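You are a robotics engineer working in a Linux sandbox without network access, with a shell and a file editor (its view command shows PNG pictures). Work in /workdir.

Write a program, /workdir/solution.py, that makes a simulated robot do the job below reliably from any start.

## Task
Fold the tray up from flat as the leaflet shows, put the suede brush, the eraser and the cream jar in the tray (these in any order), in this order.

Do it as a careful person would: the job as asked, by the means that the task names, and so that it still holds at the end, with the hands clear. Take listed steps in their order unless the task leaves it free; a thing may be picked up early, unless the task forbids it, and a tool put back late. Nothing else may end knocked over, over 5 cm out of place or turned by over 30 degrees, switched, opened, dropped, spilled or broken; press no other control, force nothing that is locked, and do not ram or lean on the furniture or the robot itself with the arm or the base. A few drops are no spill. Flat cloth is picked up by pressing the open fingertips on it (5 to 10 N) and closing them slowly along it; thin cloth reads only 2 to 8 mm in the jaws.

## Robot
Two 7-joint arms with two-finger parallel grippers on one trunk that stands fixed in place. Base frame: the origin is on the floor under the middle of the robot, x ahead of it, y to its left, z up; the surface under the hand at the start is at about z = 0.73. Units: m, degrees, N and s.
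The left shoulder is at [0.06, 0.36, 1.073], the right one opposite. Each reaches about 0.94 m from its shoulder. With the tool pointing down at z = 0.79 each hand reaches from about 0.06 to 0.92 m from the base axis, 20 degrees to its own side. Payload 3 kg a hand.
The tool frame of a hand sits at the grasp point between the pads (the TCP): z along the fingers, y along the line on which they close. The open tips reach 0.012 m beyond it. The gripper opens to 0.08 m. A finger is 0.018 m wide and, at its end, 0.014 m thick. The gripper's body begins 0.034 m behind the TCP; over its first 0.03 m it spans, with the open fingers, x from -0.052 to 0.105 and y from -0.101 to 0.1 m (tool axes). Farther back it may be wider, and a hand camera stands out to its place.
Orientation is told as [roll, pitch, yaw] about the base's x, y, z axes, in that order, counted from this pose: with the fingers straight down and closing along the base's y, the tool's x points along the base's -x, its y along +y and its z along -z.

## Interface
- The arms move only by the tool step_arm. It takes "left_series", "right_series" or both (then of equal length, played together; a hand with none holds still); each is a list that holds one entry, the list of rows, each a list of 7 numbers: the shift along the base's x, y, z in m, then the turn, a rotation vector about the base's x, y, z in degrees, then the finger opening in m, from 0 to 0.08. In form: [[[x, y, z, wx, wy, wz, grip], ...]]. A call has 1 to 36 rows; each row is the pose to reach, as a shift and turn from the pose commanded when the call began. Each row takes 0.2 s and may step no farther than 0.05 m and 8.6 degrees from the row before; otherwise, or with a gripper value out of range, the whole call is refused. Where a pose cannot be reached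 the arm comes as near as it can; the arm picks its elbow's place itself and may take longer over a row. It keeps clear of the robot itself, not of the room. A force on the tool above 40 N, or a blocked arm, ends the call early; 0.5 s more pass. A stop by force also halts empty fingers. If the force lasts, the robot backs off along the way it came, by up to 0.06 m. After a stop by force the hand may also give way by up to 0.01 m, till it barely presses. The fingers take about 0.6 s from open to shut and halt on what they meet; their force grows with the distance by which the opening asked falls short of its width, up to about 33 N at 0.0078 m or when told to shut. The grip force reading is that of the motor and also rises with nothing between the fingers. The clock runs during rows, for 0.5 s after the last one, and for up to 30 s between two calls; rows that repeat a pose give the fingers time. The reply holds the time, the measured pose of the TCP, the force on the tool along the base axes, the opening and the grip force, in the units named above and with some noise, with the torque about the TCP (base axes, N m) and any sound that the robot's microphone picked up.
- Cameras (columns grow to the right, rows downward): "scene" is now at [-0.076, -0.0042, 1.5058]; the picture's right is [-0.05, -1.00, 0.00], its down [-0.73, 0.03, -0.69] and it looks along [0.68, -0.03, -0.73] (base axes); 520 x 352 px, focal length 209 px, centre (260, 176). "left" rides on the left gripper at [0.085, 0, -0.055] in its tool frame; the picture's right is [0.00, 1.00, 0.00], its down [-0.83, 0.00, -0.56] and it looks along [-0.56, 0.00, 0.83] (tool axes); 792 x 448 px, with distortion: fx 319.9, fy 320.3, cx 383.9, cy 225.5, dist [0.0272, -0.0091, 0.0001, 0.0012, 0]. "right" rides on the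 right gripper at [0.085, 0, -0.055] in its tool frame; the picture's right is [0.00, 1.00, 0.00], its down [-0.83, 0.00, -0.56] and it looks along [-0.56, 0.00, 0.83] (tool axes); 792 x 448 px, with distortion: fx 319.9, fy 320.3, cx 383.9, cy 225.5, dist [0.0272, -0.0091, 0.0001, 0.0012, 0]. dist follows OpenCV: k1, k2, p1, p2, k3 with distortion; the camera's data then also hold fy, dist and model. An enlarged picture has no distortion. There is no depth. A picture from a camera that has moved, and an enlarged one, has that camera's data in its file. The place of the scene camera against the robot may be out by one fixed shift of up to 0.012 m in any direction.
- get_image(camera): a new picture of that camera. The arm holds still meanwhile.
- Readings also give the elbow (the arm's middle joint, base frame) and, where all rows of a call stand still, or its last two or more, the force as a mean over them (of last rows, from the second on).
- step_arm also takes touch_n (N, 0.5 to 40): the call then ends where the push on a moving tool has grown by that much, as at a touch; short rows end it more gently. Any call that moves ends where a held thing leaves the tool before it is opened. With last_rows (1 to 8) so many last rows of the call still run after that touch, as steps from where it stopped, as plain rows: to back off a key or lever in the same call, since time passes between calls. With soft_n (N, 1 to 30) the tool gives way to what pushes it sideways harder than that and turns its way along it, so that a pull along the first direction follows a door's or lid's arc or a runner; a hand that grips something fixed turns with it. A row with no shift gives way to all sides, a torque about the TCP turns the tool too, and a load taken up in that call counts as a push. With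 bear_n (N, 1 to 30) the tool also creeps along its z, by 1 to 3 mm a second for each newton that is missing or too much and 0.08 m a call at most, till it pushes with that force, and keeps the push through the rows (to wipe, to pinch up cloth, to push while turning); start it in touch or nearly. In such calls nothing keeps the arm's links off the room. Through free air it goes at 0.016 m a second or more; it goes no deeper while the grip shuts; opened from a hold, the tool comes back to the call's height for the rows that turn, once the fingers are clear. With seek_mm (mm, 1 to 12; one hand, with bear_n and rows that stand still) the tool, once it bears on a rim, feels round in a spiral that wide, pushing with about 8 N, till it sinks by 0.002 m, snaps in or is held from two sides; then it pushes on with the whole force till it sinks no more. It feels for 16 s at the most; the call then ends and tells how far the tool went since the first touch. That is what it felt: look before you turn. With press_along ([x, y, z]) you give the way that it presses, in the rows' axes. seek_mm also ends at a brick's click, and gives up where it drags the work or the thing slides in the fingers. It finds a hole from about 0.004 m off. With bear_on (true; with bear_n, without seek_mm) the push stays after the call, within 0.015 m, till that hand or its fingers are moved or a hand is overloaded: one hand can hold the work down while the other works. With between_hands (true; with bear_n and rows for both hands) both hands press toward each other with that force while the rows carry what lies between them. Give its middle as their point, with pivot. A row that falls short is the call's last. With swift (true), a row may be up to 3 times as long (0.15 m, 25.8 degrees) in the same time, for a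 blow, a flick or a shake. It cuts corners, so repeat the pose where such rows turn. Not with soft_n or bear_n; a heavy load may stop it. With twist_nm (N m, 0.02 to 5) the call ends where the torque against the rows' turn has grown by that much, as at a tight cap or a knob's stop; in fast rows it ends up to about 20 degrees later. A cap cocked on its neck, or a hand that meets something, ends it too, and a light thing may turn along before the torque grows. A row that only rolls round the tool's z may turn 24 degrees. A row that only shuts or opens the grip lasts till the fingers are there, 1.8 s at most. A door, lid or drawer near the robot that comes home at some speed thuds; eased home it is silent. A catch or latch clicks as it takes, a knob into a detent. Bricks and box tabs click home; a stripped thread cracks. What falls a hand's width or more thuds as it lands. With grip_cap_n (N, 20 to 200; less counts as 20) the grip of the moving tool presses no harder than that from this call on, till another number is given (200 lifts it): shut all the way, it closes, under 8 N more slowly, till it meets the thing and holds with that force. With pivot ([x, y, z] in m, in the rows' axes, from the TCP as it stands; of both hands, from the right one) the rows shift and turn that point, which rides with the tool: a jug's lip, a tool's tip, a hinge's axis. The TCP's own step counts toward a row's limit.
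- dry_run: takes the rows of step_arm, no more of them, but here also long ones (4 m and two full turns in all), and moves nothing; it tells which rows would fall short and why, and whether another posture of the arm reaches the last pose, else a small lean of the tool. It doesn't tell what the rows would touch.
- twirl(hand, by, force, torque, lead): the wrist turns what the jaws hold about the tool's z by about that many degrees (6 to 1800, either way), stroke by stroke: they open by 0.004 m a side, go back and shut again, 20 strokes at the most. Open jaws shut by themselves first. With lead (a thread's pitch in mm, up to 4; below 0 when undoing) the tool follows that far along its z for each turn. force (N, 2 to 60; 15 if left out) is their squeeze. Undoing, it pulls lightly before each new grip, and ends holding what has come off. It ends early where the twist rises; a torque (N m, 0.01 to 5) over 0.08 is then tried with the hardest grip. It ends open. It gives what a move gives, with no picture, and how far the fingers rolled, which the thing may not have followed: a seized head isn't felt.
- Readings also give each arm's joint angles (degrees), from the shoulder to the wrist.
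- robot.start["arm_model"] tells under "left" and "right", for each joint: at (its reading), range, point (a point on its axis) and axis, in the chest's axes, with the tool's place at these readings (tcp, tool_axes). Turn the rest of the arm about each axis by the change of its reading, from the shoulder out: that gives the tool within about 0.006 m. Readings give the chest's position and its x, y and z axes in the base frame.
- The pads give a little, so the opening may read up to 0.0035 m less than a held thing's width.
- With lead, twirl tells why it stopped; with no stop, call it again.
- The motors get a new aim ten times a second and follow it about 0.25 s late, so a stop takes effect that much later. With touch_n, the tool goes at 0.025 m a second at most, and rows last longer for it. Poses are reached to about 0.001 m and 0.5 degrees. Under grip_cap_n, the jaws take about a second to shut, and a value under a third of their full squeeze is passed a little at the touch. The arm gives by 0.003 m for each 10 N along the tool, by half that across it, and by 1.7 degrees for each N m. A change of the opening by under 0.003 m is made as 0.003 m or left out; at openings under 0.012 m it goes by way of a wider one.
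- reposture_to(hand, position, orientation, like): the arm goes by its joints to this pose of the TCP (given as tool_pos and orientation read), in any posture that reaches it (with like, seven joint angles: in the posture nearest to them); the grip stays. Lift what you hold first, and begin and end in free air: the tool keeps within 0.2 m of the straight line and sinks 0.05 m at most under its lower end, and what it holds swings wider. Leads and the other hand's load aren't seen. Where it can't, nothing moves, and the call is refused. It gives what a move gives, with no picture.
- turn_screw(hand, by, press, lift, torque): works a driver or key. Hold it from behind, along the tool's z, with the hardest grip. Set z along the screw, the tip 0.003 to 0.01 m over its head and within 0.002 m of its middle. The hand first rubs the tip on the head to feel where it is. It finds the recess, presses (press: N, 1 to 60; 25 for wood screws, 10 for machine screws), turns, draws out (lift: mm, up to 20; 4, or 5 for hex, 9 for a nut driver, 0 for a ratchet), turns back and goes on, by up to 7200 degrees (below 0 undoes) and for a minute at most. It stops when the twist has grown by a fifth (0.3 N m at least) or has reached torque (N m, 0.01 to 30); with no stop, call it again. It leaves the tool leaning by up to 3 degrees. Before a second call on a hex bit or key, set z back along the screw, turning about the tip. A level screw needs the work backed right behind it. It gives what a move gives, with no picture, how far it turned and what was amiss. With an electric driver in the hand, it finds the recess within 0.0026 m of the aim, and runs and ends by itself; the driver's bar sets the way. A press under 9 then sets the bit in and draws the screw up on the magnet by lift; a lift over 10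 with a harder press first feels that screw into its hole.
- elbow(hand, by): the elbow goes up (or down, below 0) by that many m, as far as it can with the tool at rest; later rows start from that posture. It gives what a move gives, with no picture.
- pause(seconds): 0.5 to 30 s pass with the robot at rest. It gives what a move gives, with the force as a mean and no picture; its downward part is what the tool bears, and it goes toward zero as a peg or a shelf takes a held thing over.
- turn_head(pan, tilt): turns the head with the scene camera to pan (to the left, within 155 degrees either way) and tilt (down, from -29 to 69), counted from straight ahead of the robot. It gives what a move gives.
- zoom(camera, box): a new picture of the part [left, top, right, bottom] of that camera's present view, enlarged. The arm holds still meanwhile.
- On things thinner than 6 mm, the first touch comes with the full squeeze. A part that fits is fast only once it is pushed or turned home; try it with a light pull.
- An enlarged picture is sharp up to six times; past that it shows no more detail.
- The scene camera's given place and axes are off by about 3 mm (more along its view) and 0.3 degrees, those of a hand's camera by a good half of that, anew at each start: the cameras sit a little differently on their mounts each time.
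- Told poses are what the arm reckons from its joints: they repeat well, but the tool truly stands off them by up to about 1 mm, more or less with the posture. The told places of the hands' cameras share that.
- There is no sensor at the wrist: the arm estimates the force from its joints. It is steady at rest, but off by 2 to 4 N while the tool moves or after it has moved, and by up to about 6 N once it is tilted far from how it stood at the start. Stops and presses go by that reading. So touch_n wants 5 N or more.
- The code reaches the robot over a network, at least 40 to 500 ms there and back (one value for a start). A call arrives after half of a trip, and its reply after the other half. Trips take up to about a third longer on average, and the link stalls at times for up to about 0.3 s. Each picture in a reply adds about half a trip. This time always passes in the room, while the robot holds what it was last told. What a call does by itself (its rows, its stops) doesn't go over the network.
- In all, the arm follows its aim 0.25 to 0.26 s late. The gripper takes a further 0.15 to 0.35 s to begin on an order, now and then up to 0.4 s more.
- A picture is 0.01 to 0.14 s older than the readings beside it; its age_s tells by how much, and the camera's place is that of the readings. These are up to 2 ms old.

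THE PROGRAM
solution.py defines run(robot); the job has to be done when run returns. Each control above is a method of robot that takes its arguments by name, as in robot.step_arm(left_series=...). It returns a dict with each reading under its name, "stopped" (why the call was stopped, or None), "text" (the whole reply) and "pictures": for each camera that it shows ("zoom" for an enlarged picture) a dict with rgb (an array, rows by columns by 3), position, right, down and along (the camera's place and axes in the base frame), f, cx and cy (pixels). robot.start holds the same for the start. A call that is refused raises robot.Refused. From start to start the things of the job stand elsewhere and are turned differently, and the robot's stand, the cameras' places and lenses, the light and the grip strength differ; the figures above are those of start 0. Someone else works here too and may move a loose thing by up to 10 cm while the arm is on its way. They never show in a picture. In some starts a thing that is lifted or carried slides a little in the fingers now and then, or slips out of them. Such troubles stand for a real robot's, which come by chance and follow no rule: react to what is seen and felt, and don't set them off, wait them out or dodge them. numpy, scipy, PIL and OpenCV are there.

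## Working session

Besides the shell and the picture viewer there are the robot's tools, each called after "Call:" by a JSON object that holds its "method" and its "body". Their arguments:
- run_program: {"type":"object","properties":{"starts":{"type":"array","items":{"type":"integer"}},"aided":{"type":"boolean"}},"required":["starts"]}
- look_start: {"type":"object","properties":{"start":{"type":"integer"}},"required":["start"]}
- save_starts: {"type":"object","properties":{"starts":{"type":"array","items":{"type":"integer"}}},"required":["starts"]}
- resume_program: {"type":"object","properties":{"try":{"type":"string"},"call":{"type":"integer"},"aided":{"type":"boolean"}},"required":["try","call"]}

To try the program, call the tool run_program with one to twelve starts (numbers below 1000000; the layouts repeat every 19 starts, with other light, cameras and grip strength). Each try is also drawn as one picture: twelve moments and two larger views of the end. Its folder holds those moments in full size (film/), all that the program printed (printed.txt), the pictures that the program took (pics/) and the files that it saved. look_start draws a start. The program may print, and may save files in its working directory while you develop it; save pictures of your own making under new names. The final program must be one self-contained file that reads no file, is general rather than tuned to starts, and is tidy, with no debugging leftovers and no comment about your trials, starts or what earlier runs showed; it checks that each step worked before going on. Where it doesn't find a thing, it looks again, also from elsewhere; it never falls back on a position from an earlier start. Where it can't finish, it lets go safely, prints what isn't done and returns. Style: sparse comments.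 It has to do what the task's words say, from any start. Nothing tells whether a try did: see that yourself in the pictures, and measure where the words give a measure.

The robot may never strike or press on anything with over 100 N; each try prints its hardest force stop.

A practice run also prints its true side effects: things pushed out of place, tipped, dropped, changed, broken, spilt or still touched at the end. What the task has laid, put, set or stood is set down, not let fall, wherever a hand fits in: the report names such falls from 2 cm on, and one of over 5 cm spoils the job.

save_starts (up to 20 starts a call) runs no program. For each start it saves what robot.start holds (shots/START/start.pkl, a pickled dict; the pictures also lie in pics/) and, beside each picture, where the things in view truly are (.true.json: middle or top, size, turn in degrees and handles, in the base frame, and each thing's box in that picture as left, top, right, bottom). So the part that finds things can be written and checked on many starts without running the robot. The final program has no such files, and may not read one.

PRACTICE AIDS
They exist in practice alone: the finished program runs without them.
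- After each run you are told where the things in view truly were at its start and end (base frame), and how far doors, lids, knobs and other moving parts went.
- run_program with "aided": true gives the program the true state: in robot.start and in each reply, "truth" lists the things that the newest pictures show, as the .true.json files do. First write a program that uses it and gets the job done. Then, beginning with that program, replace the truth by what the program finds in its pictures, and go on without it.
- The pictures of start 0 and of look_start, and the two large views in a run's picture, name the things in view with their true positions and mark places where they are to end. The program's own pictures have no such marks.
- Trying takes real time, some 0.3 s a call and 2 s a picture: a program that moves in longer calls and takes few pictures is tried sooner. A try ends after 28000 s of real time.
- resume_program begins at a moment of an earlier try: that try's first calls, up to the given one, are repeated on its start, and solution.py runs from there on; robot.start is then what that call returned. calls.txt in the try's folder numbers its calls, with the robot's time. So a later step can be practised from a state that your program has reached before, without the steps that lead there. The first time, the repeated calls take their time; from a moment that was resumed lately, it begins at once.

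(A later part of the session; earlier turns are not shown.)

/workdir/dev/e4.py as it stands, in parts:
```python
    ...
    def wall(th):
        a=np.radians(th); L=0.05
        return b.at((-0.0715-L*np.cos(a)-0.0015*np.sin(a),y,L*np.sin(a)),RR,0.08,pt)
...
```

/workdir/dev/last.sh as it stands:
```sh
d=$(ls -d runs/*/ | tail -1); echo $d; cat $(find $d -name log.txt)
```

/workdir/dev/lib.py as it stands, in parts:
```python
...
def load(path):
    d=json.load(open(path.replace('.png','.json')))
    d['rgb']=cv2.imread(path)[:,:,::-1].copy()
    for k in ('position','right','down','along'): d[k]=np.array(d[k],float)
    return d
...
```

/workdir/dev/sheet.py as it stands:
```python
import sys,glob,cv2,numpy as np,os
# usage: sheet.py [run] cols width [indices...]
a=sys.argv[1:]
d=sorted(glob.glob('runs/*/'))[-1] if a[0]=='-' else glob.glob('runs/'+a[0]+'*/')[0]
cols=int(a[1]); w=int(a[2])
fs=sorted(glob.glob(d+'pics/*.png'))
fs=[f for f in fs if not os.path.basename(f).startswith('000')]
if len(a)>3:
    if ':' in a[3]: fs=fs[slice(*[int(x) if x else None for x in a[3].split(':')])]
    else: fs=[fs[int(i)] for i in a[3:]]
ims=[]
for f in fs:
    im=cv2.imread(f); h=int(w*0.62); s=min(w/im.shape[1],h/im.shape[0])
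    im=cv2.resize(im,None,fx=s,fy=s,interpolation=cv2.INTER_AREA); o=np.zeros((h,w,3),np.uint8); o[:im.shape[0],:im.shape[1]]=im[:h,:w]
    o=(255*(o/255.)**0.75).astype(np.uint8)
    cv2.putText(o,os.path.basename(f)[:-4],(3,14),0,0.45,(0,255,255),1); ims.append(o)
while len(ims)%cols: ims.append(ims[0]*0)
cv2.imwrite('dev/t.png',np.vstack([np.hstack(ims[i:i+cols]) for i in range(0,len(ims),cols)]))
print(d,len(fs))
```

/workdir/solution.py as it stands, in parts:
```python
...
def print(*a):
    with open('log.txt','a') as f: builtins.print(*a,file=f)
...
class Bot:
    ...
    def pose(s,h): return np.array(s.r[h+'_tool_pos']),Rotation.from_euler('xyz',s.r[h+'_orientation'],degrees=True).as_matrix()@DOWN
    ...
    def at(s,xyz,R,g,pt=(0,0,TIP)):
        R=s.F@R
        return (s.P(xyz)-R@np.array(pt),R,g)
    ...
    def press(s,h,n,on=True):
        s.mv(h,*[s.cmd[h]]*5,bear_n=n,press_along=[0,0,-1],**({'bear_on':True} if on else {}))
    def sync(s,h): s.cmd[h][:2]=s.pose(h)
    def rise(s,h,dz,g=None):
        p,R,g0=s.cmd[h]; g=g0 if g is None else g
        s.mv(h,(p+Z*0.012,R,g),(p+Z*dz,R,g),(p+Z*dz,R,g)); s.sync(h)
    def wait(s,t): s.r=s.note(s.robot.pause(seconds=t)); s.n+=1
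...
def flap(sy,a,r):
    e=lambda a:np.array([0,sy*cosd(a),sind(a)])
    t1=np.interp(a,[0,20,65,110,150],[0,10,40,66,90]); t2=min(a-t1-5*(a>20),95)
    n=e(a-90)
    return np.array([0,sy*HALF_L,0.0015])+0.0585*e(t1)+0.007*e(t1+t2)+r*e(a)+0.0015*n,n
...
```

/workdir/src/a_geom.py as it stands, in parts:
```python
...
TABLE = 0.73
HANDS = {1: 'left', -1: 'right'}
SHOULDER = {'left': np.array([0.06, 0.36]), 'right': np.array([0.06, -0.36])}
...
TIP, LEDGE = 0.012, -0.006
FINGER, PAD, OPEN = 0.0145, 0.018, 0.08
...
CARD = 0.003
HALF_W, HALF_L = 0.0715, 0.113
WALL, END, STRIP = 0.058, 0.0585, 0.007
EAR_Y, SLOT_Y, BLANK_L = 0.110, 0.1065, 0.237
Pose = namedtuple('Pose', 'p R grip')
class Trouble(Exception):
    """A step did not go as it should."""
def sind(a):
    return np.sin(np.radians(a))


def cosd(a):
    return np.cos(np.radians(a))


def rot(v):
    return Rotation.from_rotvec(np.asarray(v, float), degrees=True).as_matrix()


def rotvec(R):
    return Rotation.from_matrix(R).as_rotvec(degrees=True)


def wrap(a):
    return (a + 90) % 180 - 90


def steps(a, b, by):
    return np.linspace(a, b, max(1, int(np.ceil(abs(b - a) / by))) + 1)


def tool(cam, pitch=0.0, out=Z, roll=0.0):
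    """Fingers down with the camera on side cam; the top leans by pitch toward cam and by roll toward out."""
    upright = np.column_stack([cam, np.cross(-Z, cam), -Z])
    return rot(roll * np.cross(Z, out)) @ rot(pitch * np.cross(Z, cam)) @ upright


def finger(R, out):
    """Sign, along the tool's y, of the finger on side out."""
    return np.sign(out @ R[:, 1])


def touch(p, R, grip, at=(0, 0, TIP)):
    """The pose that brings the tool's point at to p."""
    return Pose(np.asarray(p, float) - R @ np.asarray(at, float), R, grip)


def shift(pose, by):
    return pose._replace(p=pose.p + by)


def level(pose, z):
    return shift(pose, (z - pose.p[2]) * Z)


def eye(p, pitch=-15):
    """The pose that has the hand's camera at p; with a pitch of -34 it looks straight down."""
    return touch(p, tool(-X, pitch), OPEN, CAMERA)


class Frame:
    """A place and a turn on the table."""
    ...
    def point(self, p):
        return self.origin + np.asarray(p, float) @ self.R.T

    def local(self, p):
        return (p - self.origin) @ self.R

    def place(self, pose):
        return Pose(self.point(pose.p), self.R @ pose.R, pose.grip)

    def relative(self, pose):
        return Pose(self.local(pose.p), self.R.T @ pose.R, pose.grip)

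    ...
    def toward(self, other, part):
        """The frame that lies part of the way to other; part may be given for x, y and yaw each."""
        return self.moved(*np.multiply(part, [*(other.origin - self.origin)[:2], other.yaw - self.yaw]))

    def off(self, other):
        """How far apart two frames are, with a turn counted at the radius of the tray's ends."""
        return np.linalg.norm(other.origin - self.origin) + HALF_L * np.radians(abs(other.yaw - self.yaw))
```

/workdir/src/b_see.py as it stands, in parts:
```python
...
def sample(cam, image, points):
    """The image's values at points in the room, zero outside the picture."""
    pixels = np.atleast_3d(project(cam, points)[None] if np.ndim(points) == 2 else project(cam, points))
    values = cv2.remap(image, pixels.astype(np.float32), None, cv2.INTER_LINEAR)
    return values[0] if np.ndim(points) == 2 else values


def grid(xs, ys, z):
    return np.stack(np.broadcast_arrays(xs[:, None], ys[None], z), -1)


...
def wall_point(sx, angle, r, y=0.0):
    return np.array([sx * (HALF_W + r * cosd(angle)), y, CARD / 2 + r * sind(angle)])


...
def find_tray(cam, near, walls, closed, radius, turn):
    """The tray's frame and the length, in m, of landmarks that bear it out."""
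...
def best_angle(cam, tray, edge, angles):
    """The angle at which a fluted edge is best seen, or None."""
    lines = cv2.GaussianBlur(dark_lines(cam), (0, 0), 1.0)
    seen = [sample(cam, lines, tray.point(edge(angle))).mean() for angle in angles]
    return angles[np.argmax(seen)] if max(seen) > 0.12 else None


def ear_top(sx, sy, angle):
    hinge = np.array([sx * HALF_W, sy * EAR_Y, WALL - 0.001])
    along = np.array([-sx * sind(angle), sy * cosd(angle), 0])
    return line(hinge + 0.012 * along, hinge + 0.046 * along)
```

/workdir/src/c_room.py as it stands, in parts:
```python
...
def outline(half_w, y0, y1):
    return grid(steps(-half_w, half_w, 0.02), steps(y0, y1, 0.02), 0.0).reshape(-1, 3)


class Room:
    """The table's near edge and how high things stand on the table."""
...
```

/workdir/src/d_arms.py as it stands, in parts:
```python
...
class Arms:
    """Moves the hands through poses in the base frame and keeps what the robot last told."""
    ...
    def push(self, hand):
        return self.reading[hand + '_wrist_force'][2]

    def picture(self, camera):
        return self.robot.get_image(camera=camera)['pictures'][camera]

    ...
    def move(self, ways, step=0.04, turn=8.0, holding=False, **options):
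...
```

```bash
cd /workdir && sed -n '/^def run/,$p' runs/032_start5/solution.py; cut -c1-260 runs/032_start5/log.txt | sed 's/bw=.*lbe/lbe/; s/rbe.*//' ; cut -c1-200 runs/033_start5/log.txt | sed 's/rbe.*//'; cut -c1-200 runs/031_start5/log.txt | sed 's/rbe.*//' | tail -32
```

```text
def run(robot):
    b=Bot(robot); b.cmd['right'][2]=0; h='left'; b.cmd[h][2]=0.007; b.pic(h); frame(b); b.log('start',h)
    p,R,g=b.cmd[h]
    for dz in (0.002,0.004,0.006,0.008,0.011,0.014):
        b.mv(h,(p-Z*dz,R,g),(p-Z*dz,R,g)); b.log('dz%.3f'%dz,h); print('    ',b.r[h+'_grasp_force'],b.extra())
        if b.force(h)[2]>28 or b.r['stopped']: break
    b.pic(h)
    b.mv(h,(None,None,0.03),(None,None,0.03)); b.log('open',h); b.mv(h,b.up(h,0.15)); b.log('end done',h); b.pic(h)
#1 start l[  1 110  28] F[-1  2  1] w10 | lbe=90.0 lfe=90.0 liw=110.0 low=90.4 lwt=68.6 
#2 dz0.002 l[  1 110  28] F[-2  2  4] w10 | lbe=90.0 lfe=90.0 liw=110.1 low=90.4 lwt=68.6 
     12.6 []
#3 dz0.004 l[  1 110  28] F[-4  2  9] w10 | lbe=90.0 lfe=90.0 liw=110.1 low=90.4 lwt=68.6 
     12.8 []
#4 dz0.006 l[  1 110  27] F[-5  2 14] w10 | lbe=90.0 lfe=90.0 liw=110.1 low=90.4 lwt=68.6 
     12.5 []
  SOUND ['heard: click, click']
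#5 dz0.008 l[  2 110  24] F[-4  3 14] w10 | lbe=89.8 lfe=89.8 liw=100.5 low=90.2 lwt=79.8 
     12.1 ['heard: click, click']
#6 dz0.011 l[  2 110  21] F[-4  4 13] w10 | lbe=89.8 lfe=89.8 liw=100.3 low=90.2 lwt=80.1 
     11.7 []
#7 dz0.014 l[  3 110  18] F[-4  3 14] w10 | lbe=89.7 lfe=89.7 liw=100.2 low=90.1 lwt=80.2 
     11.5 []
#9 open l[  3 110  19] F[-2  0  1] w30 | lbe=89.6 lfe=89.6 liw=99.0 low=89.6 lwt=80.2 
#10 end done l[  2 109 138] F[-2 -2  0] w30 | lbe=89.6 lfe=89.6 liw=99.0 low=89.6 lwt=80.2 
#3 z0.017 l[  1 109  17] F[-2  0  1] w30 | bw=88.4 fw=90.1 lbe=89.6 lfe=89.6 liw=99.0 low=89.6 lwt=80.2 
#4 z0.014 l[  1 108  16] F[-4  0  9] w30 | bw=88.4 fw=90.0 lbe=89.6 lfe=89.6 liw=98.8 low=89.6 lwt=80.4 
#5 z0.011 l[  1 108  16] F[-6  1 14] w30 | bw=88.4 fw=90.0 lbe=89.6 lfe=89.6 liw=95.9 low=89.6 lwt=83.3 
#6 z0.008 l[  1 108  15] F[-9  0 24] w30 | bw=88.4 fw=89.9 lbe=89.6 lfe=89.6 liw=88.9 low=89.7 lwt=90.4 
#7 z0.005 l[  1 108  15] F[-10   0  29] w30 | bw=88.4 fw=89.8 lbe=89.6 lfe=89.6 liw=88.9 low=89.8 lwt=90.6 
#8 up l[  0 109 125] F[-1  0 -1] w30 | bw=88.4 fw=90.0 lbe=89.6 lfe=89.6 liw=88.7 low=89.5 lwt=90.6 
#4 tilted r[-72 -64  42] F[1 1 1] w3 | bw=88.4 fw=89.8 lbe=88.7 lfe=91.0 
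#7 hooked l[ -1 188  22] F[-2 -2 -2] w70 r[-72 -59  36] F[ 1 -3  8] w3 | bw=88.4 fw=90.4 lbe=88.7 lfe=91.0 liw=3.2 low=8.2 lwt=3.8 
#8 curl110 l[ -1  93 119] F[-1  2 -1] w63 | bw=88.4 fw=91.0 lbe=88.9 lfe=91.0 liw=6.0 low=81.4 lwt=6.7 
#9 curl150 l[-1 49 95] F[-3  1  2] w34 | bw=88.4 fw=90.0 lbe=90.1 lfe=91.0 liw=13.5 low=90.5 lwt=46.3 
#10 curl190 l[-1 46 60] F[ 0 -2  3] w20 | bw=88.4 fw=90.0 lbe=89.6 lfe=91.0 liw=10.9 low=89.3 lwt=89.2 
#13 curled l[ -1 117 139] F[-2 -1 -3] w70 | bw=88.4 fw=90.0 lbe=88.8 lfe=91.0 liw=1.5 low=50.0 lwt=50.8 
#14 behind l[ -1 208  87] F[-4 -3 -2] w64 | bw=88.4 fw=90.0 lbe=88.8 lfe=91.0 liw=1.5 low=50.0 lwt=50.8 
#15 roll150 l[ -1 108  75] F[-1 -2  0] w64 | bw=88.4 fw=90.0 lbe=89.0 lfe=91.0 liw=3.3 low=81.7 lwt=67.3 
#16 roll190 l[ 0 96 46] F[-1  0  0] w56 | bw=88.4 fw=90.0 lbe=89.0 lfe=91.0 liw=10.5 low=82.4 lwt=93.9 
#17 roll215 l[-1 94 39] F[-4 -1  4] w42 | bw=88.4 fw=90.1 lbe=90.0 lfe=90.5 liw=20.0 low=90.4 lwt=99.9 
  (left) stopped in row 8 (left hand): the held thing left the tool; the commanded pose is now the measured one
#19 roll238 l[  0 101  32] F[-3  0  2] w35 | bw=88.4 fw=90.1 lbe=90.0 lfe=90.0 liw=45.7 low=90.4 lwt=99.7 
#20 close0.029 l[  1 104  27] F[0 3 5] w29 | bw=88.4 fw=90.1 lbe=90.0 lfe=90.0 liw=57.6 low=90.4 lwt=99.6 
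     3.1 []
#21 close0.025 l[  1 105  26] F[-1 -2  2] w27 | bw=88.4 fw=90.0 lbe=89.7 lfe=89.7 liw=60.1 low=90.0 lwt=98.6 
     8.6 []
#22 close0.021 l[  0 107  27] F[0 1 2] w23 | bw=88.4 fw=90.0 lbe=89.6 lfe=89.6 liw=72.5 low=89.1 lwt=90.4 
     11.2 []
#23 close0.017 l[  0 107  27] F[-2 -1 -2] w19 | bw=88.4 fw=90.0 lbe=89.9 lfe=90.1 liw=88.4 low=90.4 lwt=78.4 
     8.8 []
#24 close0.013 l[  0 108  27] F[-2 -2 -2] w15 | bw=88.4 fw=90.0 lbe=89.6 lfe=89.7 liw=96.6 low=89.9 lwt=74.0 
     13.3 []
#25 close0.010 l[  0 109  28] F[-3 -2  1] w12 | bw=88.4 fw=89.9 lbe=89.7 lfe=90.0 liw=104.0 low=89.9 lwt=70.2 
     11.6 []
#26 close0.007 l[  0 110  28] F[-1  2  1] w10 | bw=88.4 fw=89.9 lbe=90.0 lfe=90.0 liw=109.7 low=90.4 lwt=68.6 
     13.1 []
#28 open l[  0 109  27] F[-1 -1 -1] w20 | bw=88.4 fw=90.0 lbe=89.5 lfe=89.6 liw=92.9 low=88.9 lwt=75.1 
#30 end done l[  1 109 138] F[-3  0  0] w30 | bw=88.4 fw=90.0 lbe=88.7 lfe=89.2 liw=59.9 low=52.0 lwt=57.0 
```

```bash
cd /workdir && cat > src/e_poses.py <<'EOF'
def floor_pose(sx, x, z):
    """Two fingers on the card, at the other end from the hand that folds long wall sx."""
    return touch((x, -sx * 0.0625, z), tool(-X, 12 if sx > 0 else -6), OPEN)


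def hook_pose(sx, angle):
    """The outer finger under long wall sx: at first with the ledge of its pad, then with its tip."""
    R = tool(sx * Y, 18, sx * X, np.clip(90 - angle, 0, 25))
    r, along = (0.052, LEDGE) if angle <= 65 else (np.interp(angle, [65, 75, 90, 150], [0.035, 0.047, 0.046, 0.038]), 0.011)
    under = np.array([sx * sind(angle), 0, -cosd(angle)]) * CARD / 2
    return touch(wall_point(sx, angle, r, sx * 0.085) + under, R, OPEN, (0, finger(R, sx * X) * OPEN / 2, along))


def pinch_pose(sy, z=0.036, grip=0.0):
    """The near wall between the fingers, at the other end from sy."""
    return touch((-HALF_W, -sy * 0.06, z), tool(-sy * Y, 15), grip)


def ear_pose(sx, sy, angle, gap=0.0):
    """The inner finger on an ear; once that is inside the tray, the outer finger backs the long wall."""
    R = tool(sy * Y, 12)
    along = np.array([-sx * sind(angle), sy * cosd(angle), 0])
    normal = np.array([sx * cosd(angle), sy * sind(angle), 0])
    p = np.array([sx * HALF_W, sy * EAR_Y, 0.036]) + (0.052 if angle <= 90 else 0.0375) * along + (CARD / 2 + gap) * normal
    if angle <= 90:
        grip, back = np.interp(angle, [-20, 50], [0.02, 0.07]), FINGER
    else:
        grip, back = HALF_W + CARD / 2 - abs(p[0]) + np.interp(angle, [105, 130], [0.012, 0.001]), 0
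    return touch(p, R, grip, (-PAD / 2, -finger(R, sx * X) * (grip / 2 + back), 0.011))


def flap_point(sy, angle, r):
    """A point on the outside of the inner wall when the end flap is bent by angle in all, and the normal there."""
    def along(a):
        return np.array([0, sy * cosd(a), sind(a)])

    outer = np.interp(angle, [0, 20, 65, 110, 150], [0, 10, 40, 66, 90])
    strip = outer + min(angle - outer - 5 * (angle > 20), 95)
    p = np.array([0, sy * HALF_L, CARD / 2]) + END * along(outer) + STRIP * along(strip) + r * along(angle)
    return p + CARD / 2 * along(angle - 90), along(angle - 90)


def tip_on(p, normal, R, grip, side):
    return touch(p + normal * FINGER / 2 * abs(normal @ R[:, 1]), R, grip, (0, side * (grip + FINGER) / 2, TIP))


def curl_pose(sy, angle):
    """The outer finger under the end flap."""
    R = tool(-X, 0, sy * Y, np.interp(angle, [110, 170], [25, 12]))
    side, grip = finger(R, sy * Y), np.interp(angle, [100, 170], [0.07, 0.02])
    if angle <= 65:
        return touch(flap_point(sy, angle, 0.0505)[0], R, grip, (0, side * grip / 2, LEDGE))
    return tip_on(*flap_point(sy, angle, np.interp(angle, [65, 90, 150], [0.033, 0.04, 0.043])), R, grip, side)


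def roll_pose(sy, angle):
    """The inner finger rolls the flap over while the outer one comes to back the end wall."""
    roll = np.interp(angle, [190, 238], [20, -12])
    R = tool(-X, 0, sy * Y, roll)
    side, (p, normal) = -finger(R, sy * Y), flap_point(sy, angle, 0.044)
    inner = sy * (tip_on(p, normal, R, 0, side).p + TIP * R[:, 2])[1]
    room = HALF_L + CARD / 2 + np.interp(angle, [170, 200], [0.02, 0.0]) - inner
    grip = 0.065 if angle < 170 else min(0.065, room / cosd(roll) + PAD * max(0, -sind(roll)))
    return tip_on(p, normal, R, grip, side)


def squeeze_pose(sy, grip):
    """Both end walls between the fingers; the hand rights itself as it shuts, which lifts the tabs over the floor."""
    R = tool(-X, 0, sy * Y, np.interp(grip, [0.01, 0.013, 0.021, 0.025, 0.029], [0, -2, -8, -11, -12]))
    return touch((0, sy * (HALF_L + CARD / 2), 0.045), R, grip, (0, finger(R, sy * Y) * max(grip, 0.01) / 2, LEDGE))


def palm_pose(sy, z):
    return touch((0, sy * 0.109, z), tool(-X), 0.03)


def view_pose(side, height=0.25, aside=0.09):
    return eye((-0.04, side * aside, height))


EOF
cat > src/g_job.py <<'EOF'
class Job:
    """The steps of the job. Each one looks first, so it can be begun again after trouble."""

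    def __init__(self, robot):
        self.arms = Arms(robot)
        self.room = self.tray = self.holder = None
        self.walls = {1: 0.0, -1: 0.0}
        self.closed = set()

    def go(self, hand, *poses, **options):
        self.arms.move({hand: [self.tray.place(pose) for pose in poses]}, **options)

    def parked(self, hand):
        side = SIDE[hand]
        return touch((0.47, side * max(side * self.tray.origin[1] + 0.32, 0.0), TABLE + 0.25), tool(-X), OPEN)

    def travel(self, **goals):
        """Up out of the way first, then straight to poses in the base frame."""
        ways = {}
        for hand, goal in goals.items():
            aim = self.arms.aim[hand]
            high = level(aim, max(aim.p[2], TABLE + 0.14))
            turned = np.linalg.norm(rotvec(goal.R @ aim.R.T)) > 120
            via = [Pose((high.p + level(goal, max(goal.p[2], high.p[2])).p) / 2, tool(-X), goal.grip)] if turned else []
            ways[hand] = [high, *via, level(goal, max(goal.p[2], TABLE + 0.12)), goal]
        self.arms.move(ways)

    def let_go(self):
        """Both hands free and clear of the work, the one that holds the tray last."""
        for hand in sorted(SHOULDER, key=lambda name: name == self.holder):
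            self.arms.sync(hand)
            if self.arms.aim[hand].p[2] < TABLE + 0.13:
                if self.arms.aim[hand].grip < 0.035:
                    self.arms.grip(hand, 0.035)
                self.arms.rise(hand, 0.15)
        self.holder = None

    def survey(self):
        for x in (0.56, 0.48, 0.62):
            pictures = []
            for pitch in (-5, -34):
                self.travel(**{hand: eye((x, side * 0.22, TABLE + 0.42), pitch) for hand, side in SIDE.items()})
                pictures += [self.arms.picture(hand) for hand in SHOULDER]
            try:
                self.room = Room(pictures)
            except Trouble:
                continue
            finds = [find_tray(cam, Frame(0.6, cam['position'][1]), self.walls, self.closed, 0.3, 90) for cam in pictures]
            self.tray, evidence = max(finds, key=lambda find: find[1])
            if evidence > 0.1:
                return
        raise Trouble('the table or the tray is not in view')

    def look(self, hand, **others):
        """Finds the tray anew from above and returns the picture."""
        views = [(0.25, 0.09, 0.05, 15), (0.36, 0.09, 0.2, 45), (0.25, 0.09, 0.05, 15), (0.3, 0.16, 0.2, 45), (0.25, 0.05, 0.1, 25)]
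        for height, aside, radius, turn in views:
            self.travel(**{hand: self.tray.place(view_pose(SIDE[hand], height, aside))}, **others)
            cam = self.arms.picture(hand)
            frame, evidence = find_tray(cam, self.tray, self.walls, self.closed, radius, turn)
            if evidence > 0.05:
                near, self.tray = frame.off(self.tray) < 0.05, frame
                if near and radius < 0.2:
                    return cam
        raise Trouble('the tray is not in view')

    def glance(self, hand, walls):
        """Follows a small shift of the tray, from where the hand is."""
        frame, evidence = find_tray(self.arms.picture(hand), self.tray, walls, self.closed, 0.016, 9)
        if evidence > 0.04:
            self.tray = frame
        return evidence > 0.04

    def inspect(self, hand):
        """Looks with the other hand parked, and reads off the long walls' angles."""
        other = HANDS[-SIDE[hand]]
        cam = self.look(hand, **{other: self.parked(other)})
        for sx in self.walls:
            self.walls[sx] = best_angle(cam, self.tray, lambda angle: rim(sx, angle), steps(30, 120, 1)) or 0.0

    def bring_to_edge(self):
        """Drags the blank till its near wall overhangs the table."""
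        blank = np.vstack([outline(HALF_W, -BLANK_L, BLANK_L), outline(HALF_W + WALL, -0.177, 0.177)])
        poses = {hand: [hook_pose(sx, angle) for angle in (0, 150)] + [floor_pose(-sx, 0, 0.004)] for sx, hand in HANDS.items()}
        goal = self.room.spot(self.tray, [0.07], [0], blank, poses)
        for _ in range(7):
            x, y, _ = goal.local(self.tray.origin)
            if abs(x) < 0.011 and abs(y) < 0.02 and abs(goal.yaw - self.tray.yaw) < 3:
                return
            self.travel(left=self.tray.place(touch(0.05 * Z, tool(-X), OPEN)))
            if self.glance('left', self.walls):
                self.go('left', *[touch(z * Z, tool(-X), OPEN) for z in (0.02, 0.008)])
                self.arms.press('left', 10)
                to = self.room.way(self.tray, goal, blank)
                self.arms.move({'left': [to.place(self.tray.relative(self.arms.aim['left']))]},
                               step=0.004, turn=1.5, bear_n=10, press_along=[0, 0, -1])
                self.arms.rise('left', 0.05)
                self.tray = self.tray.toward(to, 0.85)
            self.inspect('left')
        raise Trouble("the blank does not come to the table's edge")

    def hook_far_wall(self):
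        """The right hand tips the blank over the table's edge, so that the left gets a finger under the far side."""
        ready, depth = hook_pose(1, 0), self.room.edge.local(self.tray.origin)[0]
        down = CARD - 0.036 * (0.12 - depth) / (0.13 + depth)
        self.travel(left=self.tray.place(shift(ready, (0.02, 0, 0.06))), right=self.tray.place(floor_pose(1, -0.117, 0.03)))
        self.go('right', floor_pose(1, -0.117, 0.008))
        self.go('right', floor_pose(1, -0.117, down), step=0.003)
        self.go('left', shift(ready, (0.02, 0, 0.024)), shift(ready, (-0.002, 0, 0.024)), step=0.01)
        self.go('right', floor_pose(1, -0.117, 0.014), step=0.004)
        self.go('right', floor_pose(1, -0.11, 0.04), floor_pose(1, -0.005, 0.04))

    def bend_wall(self, sx, extra):
        hook, holder = HANDS[sx], HANDS[-sx]
        start = self.walls[sx] - 15 if self.walls[sx] > 35 else 0
        spot = -0.005 if sx > 0 else 0.003
        if start == 0 and sx > 0:
            self.hook_far_wall()
            start = 30
            ready = []
        else:
            ready = [shift(hook_pose(sx, start), (sx * out, 0, 0 if start else -0.006)) for out in (0.025, 0)]
            self.travel(**{hook: self.tray.place(shift(ready[0], 0.03 * Z)), holder: self.tray.place(floor_pose(sx, spot, 0.03))})
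        self.go(holder, floor_pose(sx, spot, 0.009), step=0.005)
        self.arms.press(holder, 20, bear_on=True)
        self.holder = holder
        self.go(hook, *ready, step=0.01)
        for a, b in ((start, 90), (92, 130)):
            self.go(hook, *[hook_pose(sx, angle) for angle in steps(a, b, 2)], step=0.008)
            self.glance(hook, {**self.walls, sx: 45})
        self.go(hook, *[hook_pose(sx, angle) for angle in steps(132, 150, 2)], step=0.008)
        for angle in steps(153, 174, 3):
            tip = self.arms.pose(hook)
            if (tip.p + TIP * tip.R[:, 2])[2] - TABLE < 0.0235 - extra or self.arms.push(hook) > 25:
                break
            self.go(hook, *[hook_pose(sx, angle)] * 2)
        # A crease keeps about six tenths of the bend that it was held at.
        self.arms.wait(7)
        self.go(hook, *[hook_pose(sx, angle) for angle in (135, 120, 105, 90, 80)], step=0.01)
        self.let_go()

    def long_wall(self, sx):
        self.inspect(HANDS[sx])
        for extra in (0, 0.002, 0.004, 0.004):
            if self.walls[sx] >= 85:
                return
            depth = self.room.edge.local(self.tray.point((0, -0.085, 0)))[0]
            if self.walls[sx] <= 35 and (sx > 0 or not 0.04 < depth < 0.095):
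                self.bring_to_edge()
            self.bend_wall(sx, extra if self.walls[sx] > 35 else 0)
            self.walls[sx] = 45
            self.inspect(HANDS[sx])
        if self.walls[sx] < 78:
            raise Trouble('a long wall does not stay up')

    def shape(self):
        return outline(HALF_W + 0.01, *[sy * (HALF_L if sy in self.closed else BLANK_L) for sy in (-1, 1)])

    def hold(self, sy, poses):
        """The other hand takes the near wall and brings the tray to where the hand on side sy has room for poses."""
        worker, holder = HANDS[sy], HANDS[-sy]
        if self.holder != holder:
            self.let_go()
            self.look(worker, **{holder: self.tray.place(pinch_pose(sy, 0.13, 0.05))})
            self.go(holder, pinch_pose(sy, 0.09, 0.05), pinch_pose(sy, grip=0.05), step=0.02)
            self.holder = holder
            self.arms.grip(holder, 0.0)
        goal = self.room.spot(self.tray, steps(0.105, 0.225, 0.02), steps(-20, 20, 10), self.shape(),
                              {worker: poses + [view_pose(sy)], holder: [pinch_pose(sy)]})
        if goal.off(self.tray) > 0.015:
            self.travel(**{worker: self.tray.place(view_pose(sy))})
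            held = level(self.tray.relative(self.arms.pose(holder)), pinch_pose(sy).p[2])._replace(grip=0.0)
            lifted = [self.tray.toward(goal, t).place(shift(held, 0.004 * Z)) for t in steps(0, 1, goal.off(self.tray) ** -1 * 0.01)]
            along = [self.tray.toward(goal, t).place(view_pose(sy)) for t in np.linspace(0, 1, len(lifted))]
            self.arms.sync(holder)
            self.arms.move({holder: lifted + [goal.place(held)], worker: along})
            self.tray = goal
        self.arms.press(holder, 8, bear_on=True)
        cam = self.look(worker)
        slip = abs(self.tray.local(self.arms.pose(holder).p) - pinch_pose(sy).p)
        if slip[0] > 0.008 or slip[1] > 0.015:
            raise Trouble('the tray has slipped')
        return cam

    def ears(self, sy):
        hand = HANDS[sy]
        cam = self.hold(sy, [ear_pose(sx, sy, angle, 0.012) for sx in (1, -1) for angle in (-35, 40, 90)])
        for attempt in range(4):
            angles = {sx: best_angle(cam, self.tray, lambda angle: ear_top(sx, sy, angle), steps(-60, 130, 2)) for sx in (1, -1)}
            todo = [sx for sx, angle in angles.items() if angle is None or angle < 70]
            if not todo:
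                return
            if attempt == 3:
                raise Trouble('an ear does not stay in')
            for sx in todo:
                start = -40 if angles[sx] is None else min(angles[sx], -20)
                self.travel(**{hand: self.tray.place(ear_pose(sx, sy, start, 0.014))})
                sweep = [angle for angle in (-20, 0, 20, 40, 60, 75, 90) if angle > start]
                for angles_ in (sweep, (105, 120, 130), (140, 152, 152)):
                    self.go(hand, *[ear_pose(sx, sy, angle) for angle in angles_], step=0.01)
                self.arms.wait(8)
                self.go(hand, *[ear_pose(sx, sy, angle) for angle in (140, 130, 120, 105, 90, 75)], step=0.015)
            cam = self.look(hand)

    def hook_flap(self, sy):
        """The holding hand tilts the tray, so that the other gets a finger under the end flap."""
        hand, ready = HANDS[sy], curl_pose(sy, 0)
        self.travel(**{hand: self.tray.place(shift(ready, (0, sy * 0.02, 0.024)))})
        held = self.tray.relative(self.arms.aim[self.holder])
        pivot, turn = -sy * HALF_L * Y, rot(7 * sy * X)
        self.go(self.holder, Pose(pivot + turn @ (held.p - pivot) + 0.003 * Z, turn @ held.R, 0.0), step=0.004, turn=1)
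        self.go(hand, shift(ready, (0, -sy * 0.002, 0.024)), step=0.008)
        self.go(self.holder, shift(held, 0.002 * Z), step=0.004, turn=1)
        self.arms.press(self.holder, 8, bear_on=True)

    def end_wall(self, sy):
        hand = HANDS[sy]
        self.hold(sy, [shift(curl_pose(sy, 0), (0, sy * 0.02, 0.024)), curl_pose(sy, 170), squeeze_pose(sy, 0.029)])
        self.hook_flap(sy)
        self.go(hand, *[curl_pose(sy, angle) for angle in steps(20, 190, 5)], step=0.008)
        self.arms.wait(4)
        self.go(hand, *[curl_pose(sy, angle) for angle in steps(180, 90, 15)], step=0.02)
        self.look(hand)
        self.travel(**{hand: self.tray.place(shift(roll_pose(sy, 90), sy * 0.015 * Y))})
        self.go(hand, *[roll_pose(sy, angle) for angle in steps(90, 238, 2.5)], step=0.008)
        self.arms.clicks = 0
        for _ in range(3):
            for grip in (0.029, 0.025, 0.021, 0.017, 0.013, 0.01, 0.007):
                self.go(hand, *[squeeze_pose(sy, grip)] * 2)
            for down in (0.003, 0.006, 0.009, 0.012, 0.014):
                self.go(hand, *[shift(squeeze_pose(sy, 0.007), -down * Z)] * 2)
                if self.arms.clicks >= 2 or self.arms.push(hand) > 25:
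                    break
            if self.arms.clicks:
                break
            self.arms.grip(hand, 0.025)
        self.arms.grip(hand, 0.03)
        if self.arms.clicks:
            for z in (0.018, 0.014, 0.011, 0.008, 0.005):
                self.go(hand, *[palm_pose(sy, z)] * 2, step=0.002)
                if self.arms.push(hand) > 24:
                    break
        self.arms.rise(hand, 0.14)
        if self.arms.clicks < 2:
            raise Trouble('the tabs did not click home')
        self.closed.add(sy)


EOF
cat > src/h_run.py <<'EOF'
def attempt(job, step, *args):
    """Does a step, with fresh starts after trouble; returns the last trouble if it does not work."""
    for _ in range(4):
        try:
            return step(*args)
        except (Trouble, job.arms.robot.Refused) as trouble:
            reason = str(trouble)
        for _ in range(2):
            try:
                job.let_go()
                break
            except (Trouble, job.arms.robot.Refused):
                continue
    return reason


def run(robot):
    job = Job(robot)
    plan = [('finding the tray', job.survey),
            ('the far long wall', job.long_wall, 1), ('the near long wall', job.long_wall, -1),
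            ('the right ears', job.ears, -1), ('the left ears', job.ears, 1),
            ('the left end wall', job.end_wall, 1), ('the right end wall', job.end_wall, -1)]
    for n, (_, step, *args) in enumerate(plan):
        reason = attempt(job, step, *args)
        if reason:
            print('Not done: %s (%s).' % (', '.join(name for name, *_ in plan[n:]), reason))
            return
    job.let_go()
EOF
sed -i "s/^HANDS = .*/HANDS = {1: 'left', -1: 'right'}\nSIDE = {'left': 1, 'right': -1}/" src/a_geom.py
cat > dev/hook.py <<'EOF'


# ---- dev overlay ----
import pickle as _pk, traceback as _tb, time as _time
_S = dict(n=0, T={}, job=None, pics=[], t=0, verbose=0)
def log(*a):
    with open('log.txt', 'a') as f: print(*a, file=f)
def _true():
    t = _S['T'].get('tray')
    return Frame(*t['centre'][:2], wrap(t['yaw'] - 90)) if t else None
def _angles():
    T = _S['T']; t = T.get('tray')
    if not t: return ''
    swap = {'l': 'r', 'r': 'l', 'f': 'b', 'b': 'f'} if sind(t['yaw']) > 0 else {}
    out = {}
    for n, v in T.items():
        if 'now' in v and abs(v['now']) > 2.5:
            k = ''.join(swap.get(w[0], w[0]) if w in ('left', 'right', 'front', 'back') else w[0] for w in n.split()[1:])
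            out[k] = v['now']
    return ' '.join('%s=%.0f' % kv for kv in sorted(out.items()))
class _Robot:
    def __init__(s, r):
        s.r = r; s.start = r.start; s.Refused = r.Refused; s.note(r.start)
    def note(s, r):
        for t in r.get('truth') or []: _S['T'][t['name']] = t
        _S['t'] = r.get('time', _S['t'])
    def __getattr__(s, name):
        def call(**kw):
            r = getattr(s.r, name)(**kw); _S['n'] += 1; s.note(r)
            if r.get('stopped'): log('  #%d STOP' % _S['n'], r['stopped'][:110])
            for l in r['text'].split('\n'):
                if 'out of reach' in l or 'heard' in l: log('  #%d' % _S['n'], l[:200])
            if name in ('get_image', 'zoom'):
                for c in r['pictures'].values():
                    c['n'] = _S['n']
                    _S['pics'].append(dict(n=_S['n'], cam={k: v for k, v in c.items() if k != 'rgb'}, truth=r.get('truth')))
            return r
        return call
def _wrap(owner, name, after=None, before=None):
    f = getattr(owner, name) if not isinstance(owner, dict) else owner[name]
    def g(*a, **k):
        if before: before(*a, **k)
        r = f(*a, **k)
        if after: after(r, *a, **k)
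        return r
    if isinstance(owner, dict): owner[name] = g
    else: setattr(owner, name, g)
def _fmt(f): return '(%.3f %.3f %.1f)' % (*f.origin[:2], f.yaw)
def _found(r, cam, near, walls, closed, radius, turn):
    t = _true(); f, q = r
    if _S['pics']: _S['pics'][-1].update(near=(*near.origin[:2], near.yaw), walls=dict(walls), closed=set(closed), radius=radius, turn=turn)
    err = ' err %s %.1f' % (np.round(t.local(f.origin)[:2] * 1000).astype(int), f.yaw - t.yaw) if t else ''
    log('  #%d find r%.2f %s q%.3f%s | %s' % (cam.get('n', 0), radius, _fmt(f), q, err, _angles()))
_wrap(globals(), 'find_tray', _found)
_wrap(globals(), 'best_angle', lambda r, *a: log('     angle', r))
_wrap(Room, 'spot', lambda r, s, *a: log('  spot', _fmt(r), 'edge', _fmt(s.edge)))
def _moved(r, s, ways, *a, **k):
    if _S['verbose'] and _S['job'].tray:
        t = _true() or _S['job'].tray
        log('    #%d' % _S['n'], *['%s%s F%s w%.0f' % (h[0], np.round(t.local(s.pose(h).p + TIP * s.pose(h).R[:, 2]) * 1000).astype(int), np.round(s.reading[h + '_wrist_force']).astype(int), s.pose(h).grip * 1000) for h in ways], '|', _angles(), _fmt(t))
_wrap(Arms, 'move', _moved)
_wrap(Arms, 'wait', lambda r, s, t: log('    #%d dwelt' % _S['n'], _angles()))
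_wrap(Job, '__init__', lambda r, s, *a: _S.update(job=s))
class _Done(Exception): pass
def _step(name):
    f = getattr(Job, name)
    def g(s, *a):
        log('#%d t=%.0f == %s %s' % (_S['n'], _S['t'], name, a))
        if (name, *a) == STOP_AT: raise _Done
        _S['verbose'] = name in VERBOSE
        try: return f(s, *a)
        except Exception as e:
            log('  #%d TROUBLE' % _S['n'], repr(e)[:160], '|', _angles())
            if STRICT: raise _Done
            raise
    setattr(Job, name, g)
for _n in ('survey', 'long_wall', 'ears', 'end_wall', 'fetch_tray', 'put', 'check'):
    if hasattr(Job, _n): _step(_n)
STOP_AT = None; VERBOSE = (); STRICT = False; MAIN = run
def run(robot):
    t0 = _time.process_time()
    try: MAIN(_Robot(robot))
    except _Done: pass
    except Exception: log(_tb.format_exc())
    log('#%d t=%.0f cpu=%.0f END' % (_S['n'], _S['t'], _time.process_time() - t0), _angles())
    _pk.dump(_S['pics'], open('pics.pkl', 'wb'))
    if _S['job'] and _S['job'].room: np.save('height.npy', _S['job'].room.height.astype(np.float16))
EOF
cat > dev/mk.sh <<'EOF'
#!/bin/sh
# usage: mk.sh ['python settings']  (dev build) | mk.sh final
cd /workdir
if [ "$1" = final ]; then cat src/*.py > solution.py; else cat src/*.py dev/hook.py > solution.py; printf '%s\n' "$1" >> solution.py; fi
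python3 -c "import ast;ast.parse(open('solution.py').read())" && python3 -c "import solution"
EOF
chmod +x dev/mk.sh; dev/mk.sh "STOP_AT=('ears',-1); STRICT=True; VERBOSE=('long_wall',)"
```

```text
(no output)
```

Call:
{"method": "run_program", "body": {"starts": [0], "aided": true}}

```text
start 0: the program ran to its end; ended at 10 s after 9 calls; force stops 0; side effects: none; picture: runs/034_start0/film.png
truly, at the start (base frame, m): tray middle [0.679, 0.26, 0.731], turned 62.0 degrees; suede brush middle [0.69, -0.142, 0.755], turned 153.0 degrees; tray inside top [0.675, 0.261, 0.733], turned 62.0 degrees; eraser middle [0.649, -0.211, 0.75], turned 142.0 degrees; cream jar middle [0.605, -0.285, 0.76], turned 149.0 degrees; small black work board middle [0.652, -0.206, 0.735], turned 149.0 degrees; tray back wall middle [0.59, 0.307, 0.731], turned to 0.0 degrees (shut 90.0, open 0.0); tray left back ear middle [0.524, 0.181, 0.731], turned to 0.0 degrees (shut 90.0, open 0.0); tray left outer wall middle [0.612, 0.134, 0.731], turned to 0.0 degrees (shut 90.0, open 0.0); tray left wall top middle [0.597, 0.105, 0.731], turned to 0.0 degrees (shut 90.0, open 0.0); tray front wall middle [0.768, 0.212, 0.731], turned to 0.0 degrees (shut 90.0, open 0.0); tray left inner wall middle [0.582, 0.077, 0.731], turned to 0.0 degrees (shut 90.0, open 0.0); tray left front ear middle [0.7, 0.088, 0.731], turned to 0.0 degrees (shut 90.0, open 0.0); tray right back ear middle [0.657, 0.432, 0.731], turned to 0.0 degrees (shut 90.0, open 0.0); tray right outer wall middle [0.745, 0.386, 0.731], turned to 0.0 degrees (shut 90.0, open 0.0); tray right wall top middle [0.76, 0.414, 0.731], turned to 0.0 degrees (shut 90.0, open 0.0)
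truly, at the end (base frame, m): tray middle [0.679, 0.26, 0.731], turned 62.0 degrees; suede brush middle [0.69, -0.142, 0.755], turned 153.0 degrees; tray inside top [0.675, 0.261, 0.733], turned 62.0 degrees; eraser middle [0.649, -0.211, 0.75], turned 142.0 degrees; tray left outer wall middle [0.612, 0.134, 0.731], turned to 0.0 degrees (shut 90.0, open 0.0); tray left wall top middle [0.597, 0.105, 0.731], turned to 0.0 degrees (shut 90.0, open 0.0); tray left front ear middle [0.7, 0.088, 0.731], turned to 0.0 degrees (shut 90.0, open 0.0); tray left inner wall middle [0.582, 0.077, 0.731], turned to 0.0 degrees (shut 90.0, open 0.0); tray left back ear middle [0.524, 0.181, 0.731], turned to 0.0 degrees (shut 90.0, open 0.0); tray front wall middle [0.768, 0.212, 0.731], turned to 0.0 degrees (shut 90.0, open 0.0); tray back wall middle [0.59, 0.307, 0.731], turned to 0.0 degrees (shut 90.0, open 0.0); tray right back ear middle [0.657, 0.432, 0.731], turned to 0.0 degrees (shut 90.0, open 0.0); tray right outer wall middle [0.745, 0.386, 0.731], turned to 0.0 degrees (shut 90.0, open 0.0); tray leaflet middle [0.953, 0.16, 0.863], turned -94.0 degrees; tray right front ear middle [0.833, 0.339, 0.731], turned to 0.0 degrees (shut 90.0, open 0.0); tray right wall top middle [0.76, 0.414, 0.731], turned to 0.0 degrees (shut 90.0, open 0.0)
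truly, parts that move: tray back wall turns from 90 (shut) to 0 (open) degrees: 0 at the start, 0 to 0 on the way, 0 at the end; tray left back ear turns from 90 (shut) to 0 (open) degrees: 0 at the start, 0 to 0 on the way, 0 at the end; tray left outer wall turns from 90 (shut) to 0 (open) degrees: 0 at the start, 0 to 0 on the way, 0 at the end; tray left wall top turns from 90 (shut) to 0 (open) degrees: 0 at the start, 0 to 0 on the way, 0 at the end; tray front wall turns from 90 (shut) to 0 (open) degrees: 0 at the start, 0 to 0 on the way, 0 at the end; tray left inner wall turns from 90 (shut) to 0 (open) degrees: 0 at the start, 0 to 0 on the way, 0 at the end; tray left front ear turns from 90 (shut) to 0 (open) degrees: 0 at the start, 0 to 0 on the way, 0 at the end; tray right back ear turns from 90 (shut) to 0 (open) degrees: 0 at the start, 0 to 0 on the way, 0 at the end
```

```bash
cd /workdir && sh dev/last.sh; python3 dev/sheet.py - 3 520
```

```text
runs/034_start0/
#0 t=0 == survey ()
  #2 find r0.30 (0.676 0.262 -27.8) q0.202 err [-4  0] 0.2 | 
  #3 find r0.30 (0.507 -0.043 -28.3) q0.077 err [ -10 -348] -0.3 | 
  #5 find r0.30 (0.677 0.262 -27.9) q0.186 err [-3  1] 0.1 | 
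  #6 find r0.30 (0.575 0.073 -27.1) q0.079 err [  -4 -214] 0.9 | 
#6 t=4 == long_wall (1,)
    #7 l[ 21  90 163] F[ 1  0 -1] w80 r[ -35 -379  250] F[-1  0  0] w80 |  (0.679 0.260 -28.0)
  #8 find r0.05 (0.677 0.261 -27.8) q0.332 err [-3  0] 0.2 | 
     angle 113.0
     angle 95.0
#8 t=7 == long_wall (-1,)
  #9 right hand out of reach, approached as far as the arm can: row 9 (row 9: the arm is stretched; short by 0.014 m and 1.0 degrees)
  #9 TROUBLE Trouble('a pose is out of reach') | 
#9 t=10 cpu=1 END 
runs/034_start0/ 5
```

View /workdir/dev/t.png

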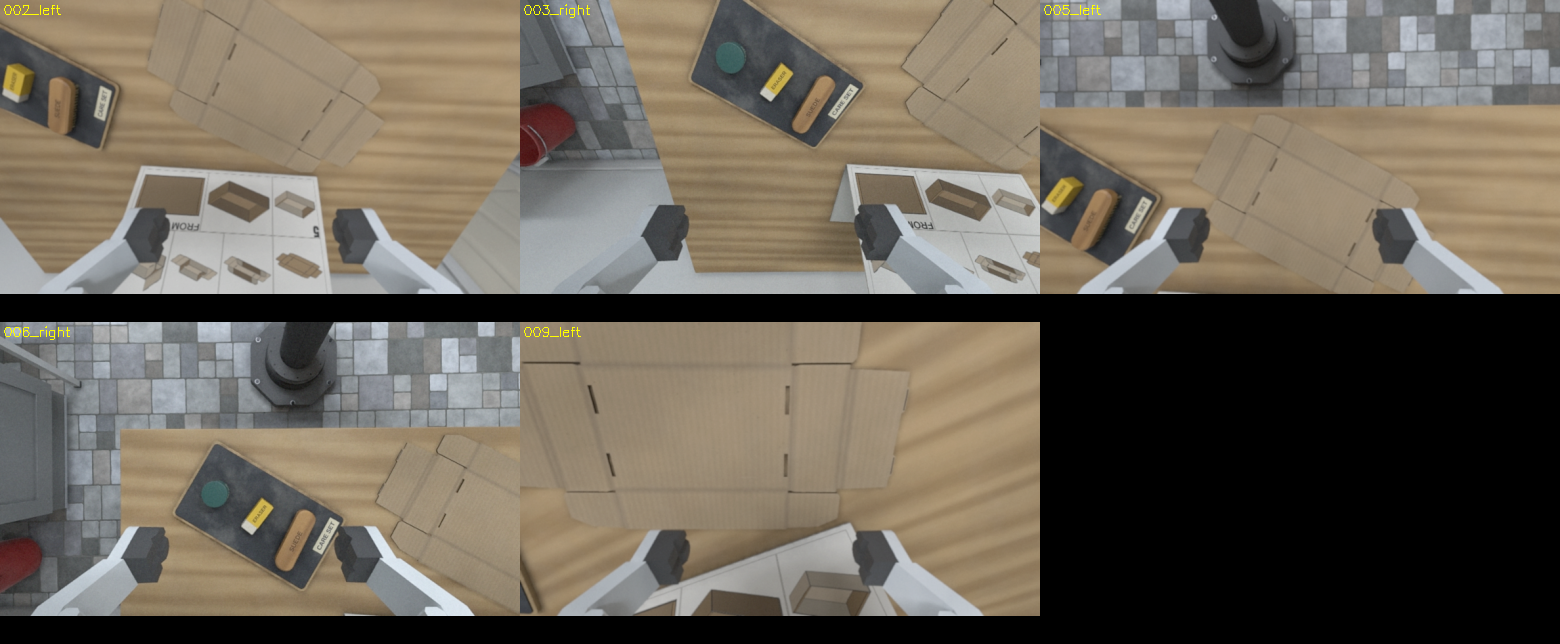

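```bash
cd /workdir && cat > dev/v2.py <<'EOF'
import sys; sys.path.insert(0,'dev'); from lib import load
exec(open('src/a_geom.py').read()+open('src/b_see.py').read())
out=[]
for f,fr,walls in (('runs/029_start5/pics/103_left.png',Frame(0.486,0.281,0),{1:89.7,-1:90}),('runs/029_start5/pics/151_left.png',Frame(0.487,0.282,0),{1:88.4,-1:90}),('runs/029_start5/pics/122_left.png',Frame(0.487,0.281,0),{1:88.4,-1:90})):
    c=load(f); g=np.log(c['rgb'].astype(np.float32).mean(-1)+4)
    for sx in(1,-1):
        ys=np.arange(-0.12,0.12,0.0002); xs=sx*HALF_W+np.arange(-0.008,0.008,0.0002)
        im=sample(c,c['rgb'],fr.point(grid(xs,ys,0.0595))); out.append(im)
        G=sample(c,g,fr.point(grid(xs,ys,0.0595)))[:,600:1100]; G=G-G.mean(1,keepdims=True)
        per=np.arange(0.004,0.016,0.0001); A=np.abs(G@np.exp(2j*np.pi*ys[600:1100,None]/per[None]))/250
        i,j=np.unravel_index(A.argmax(),A.shape); print(f[-12:],sx,'period %.4f amp %.3f x %.4f'%(per[j],A.max(),xs[i]))
cv2.imwrite('dev/t.png',np.vstack(out)[:,:,::-1])
EOF
python3 dev/v2.py
```

```text
103_left.png 1 period 0.0077 amp 0.443 x 0.0689
103_left.png -1 period 0.0077 amp 0.274 x -0.0747
151_left.png 1 period 0.0077 amp 0.341 x 0.0695
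151_left.png -1 period 0.0077 amp 0.671 x -0.0755
122_left.png 1 period 0.0077 amp 0.262 x 0.0701
122_left.png -1 period 0.0077 amp 0.302 x -0.0753
```

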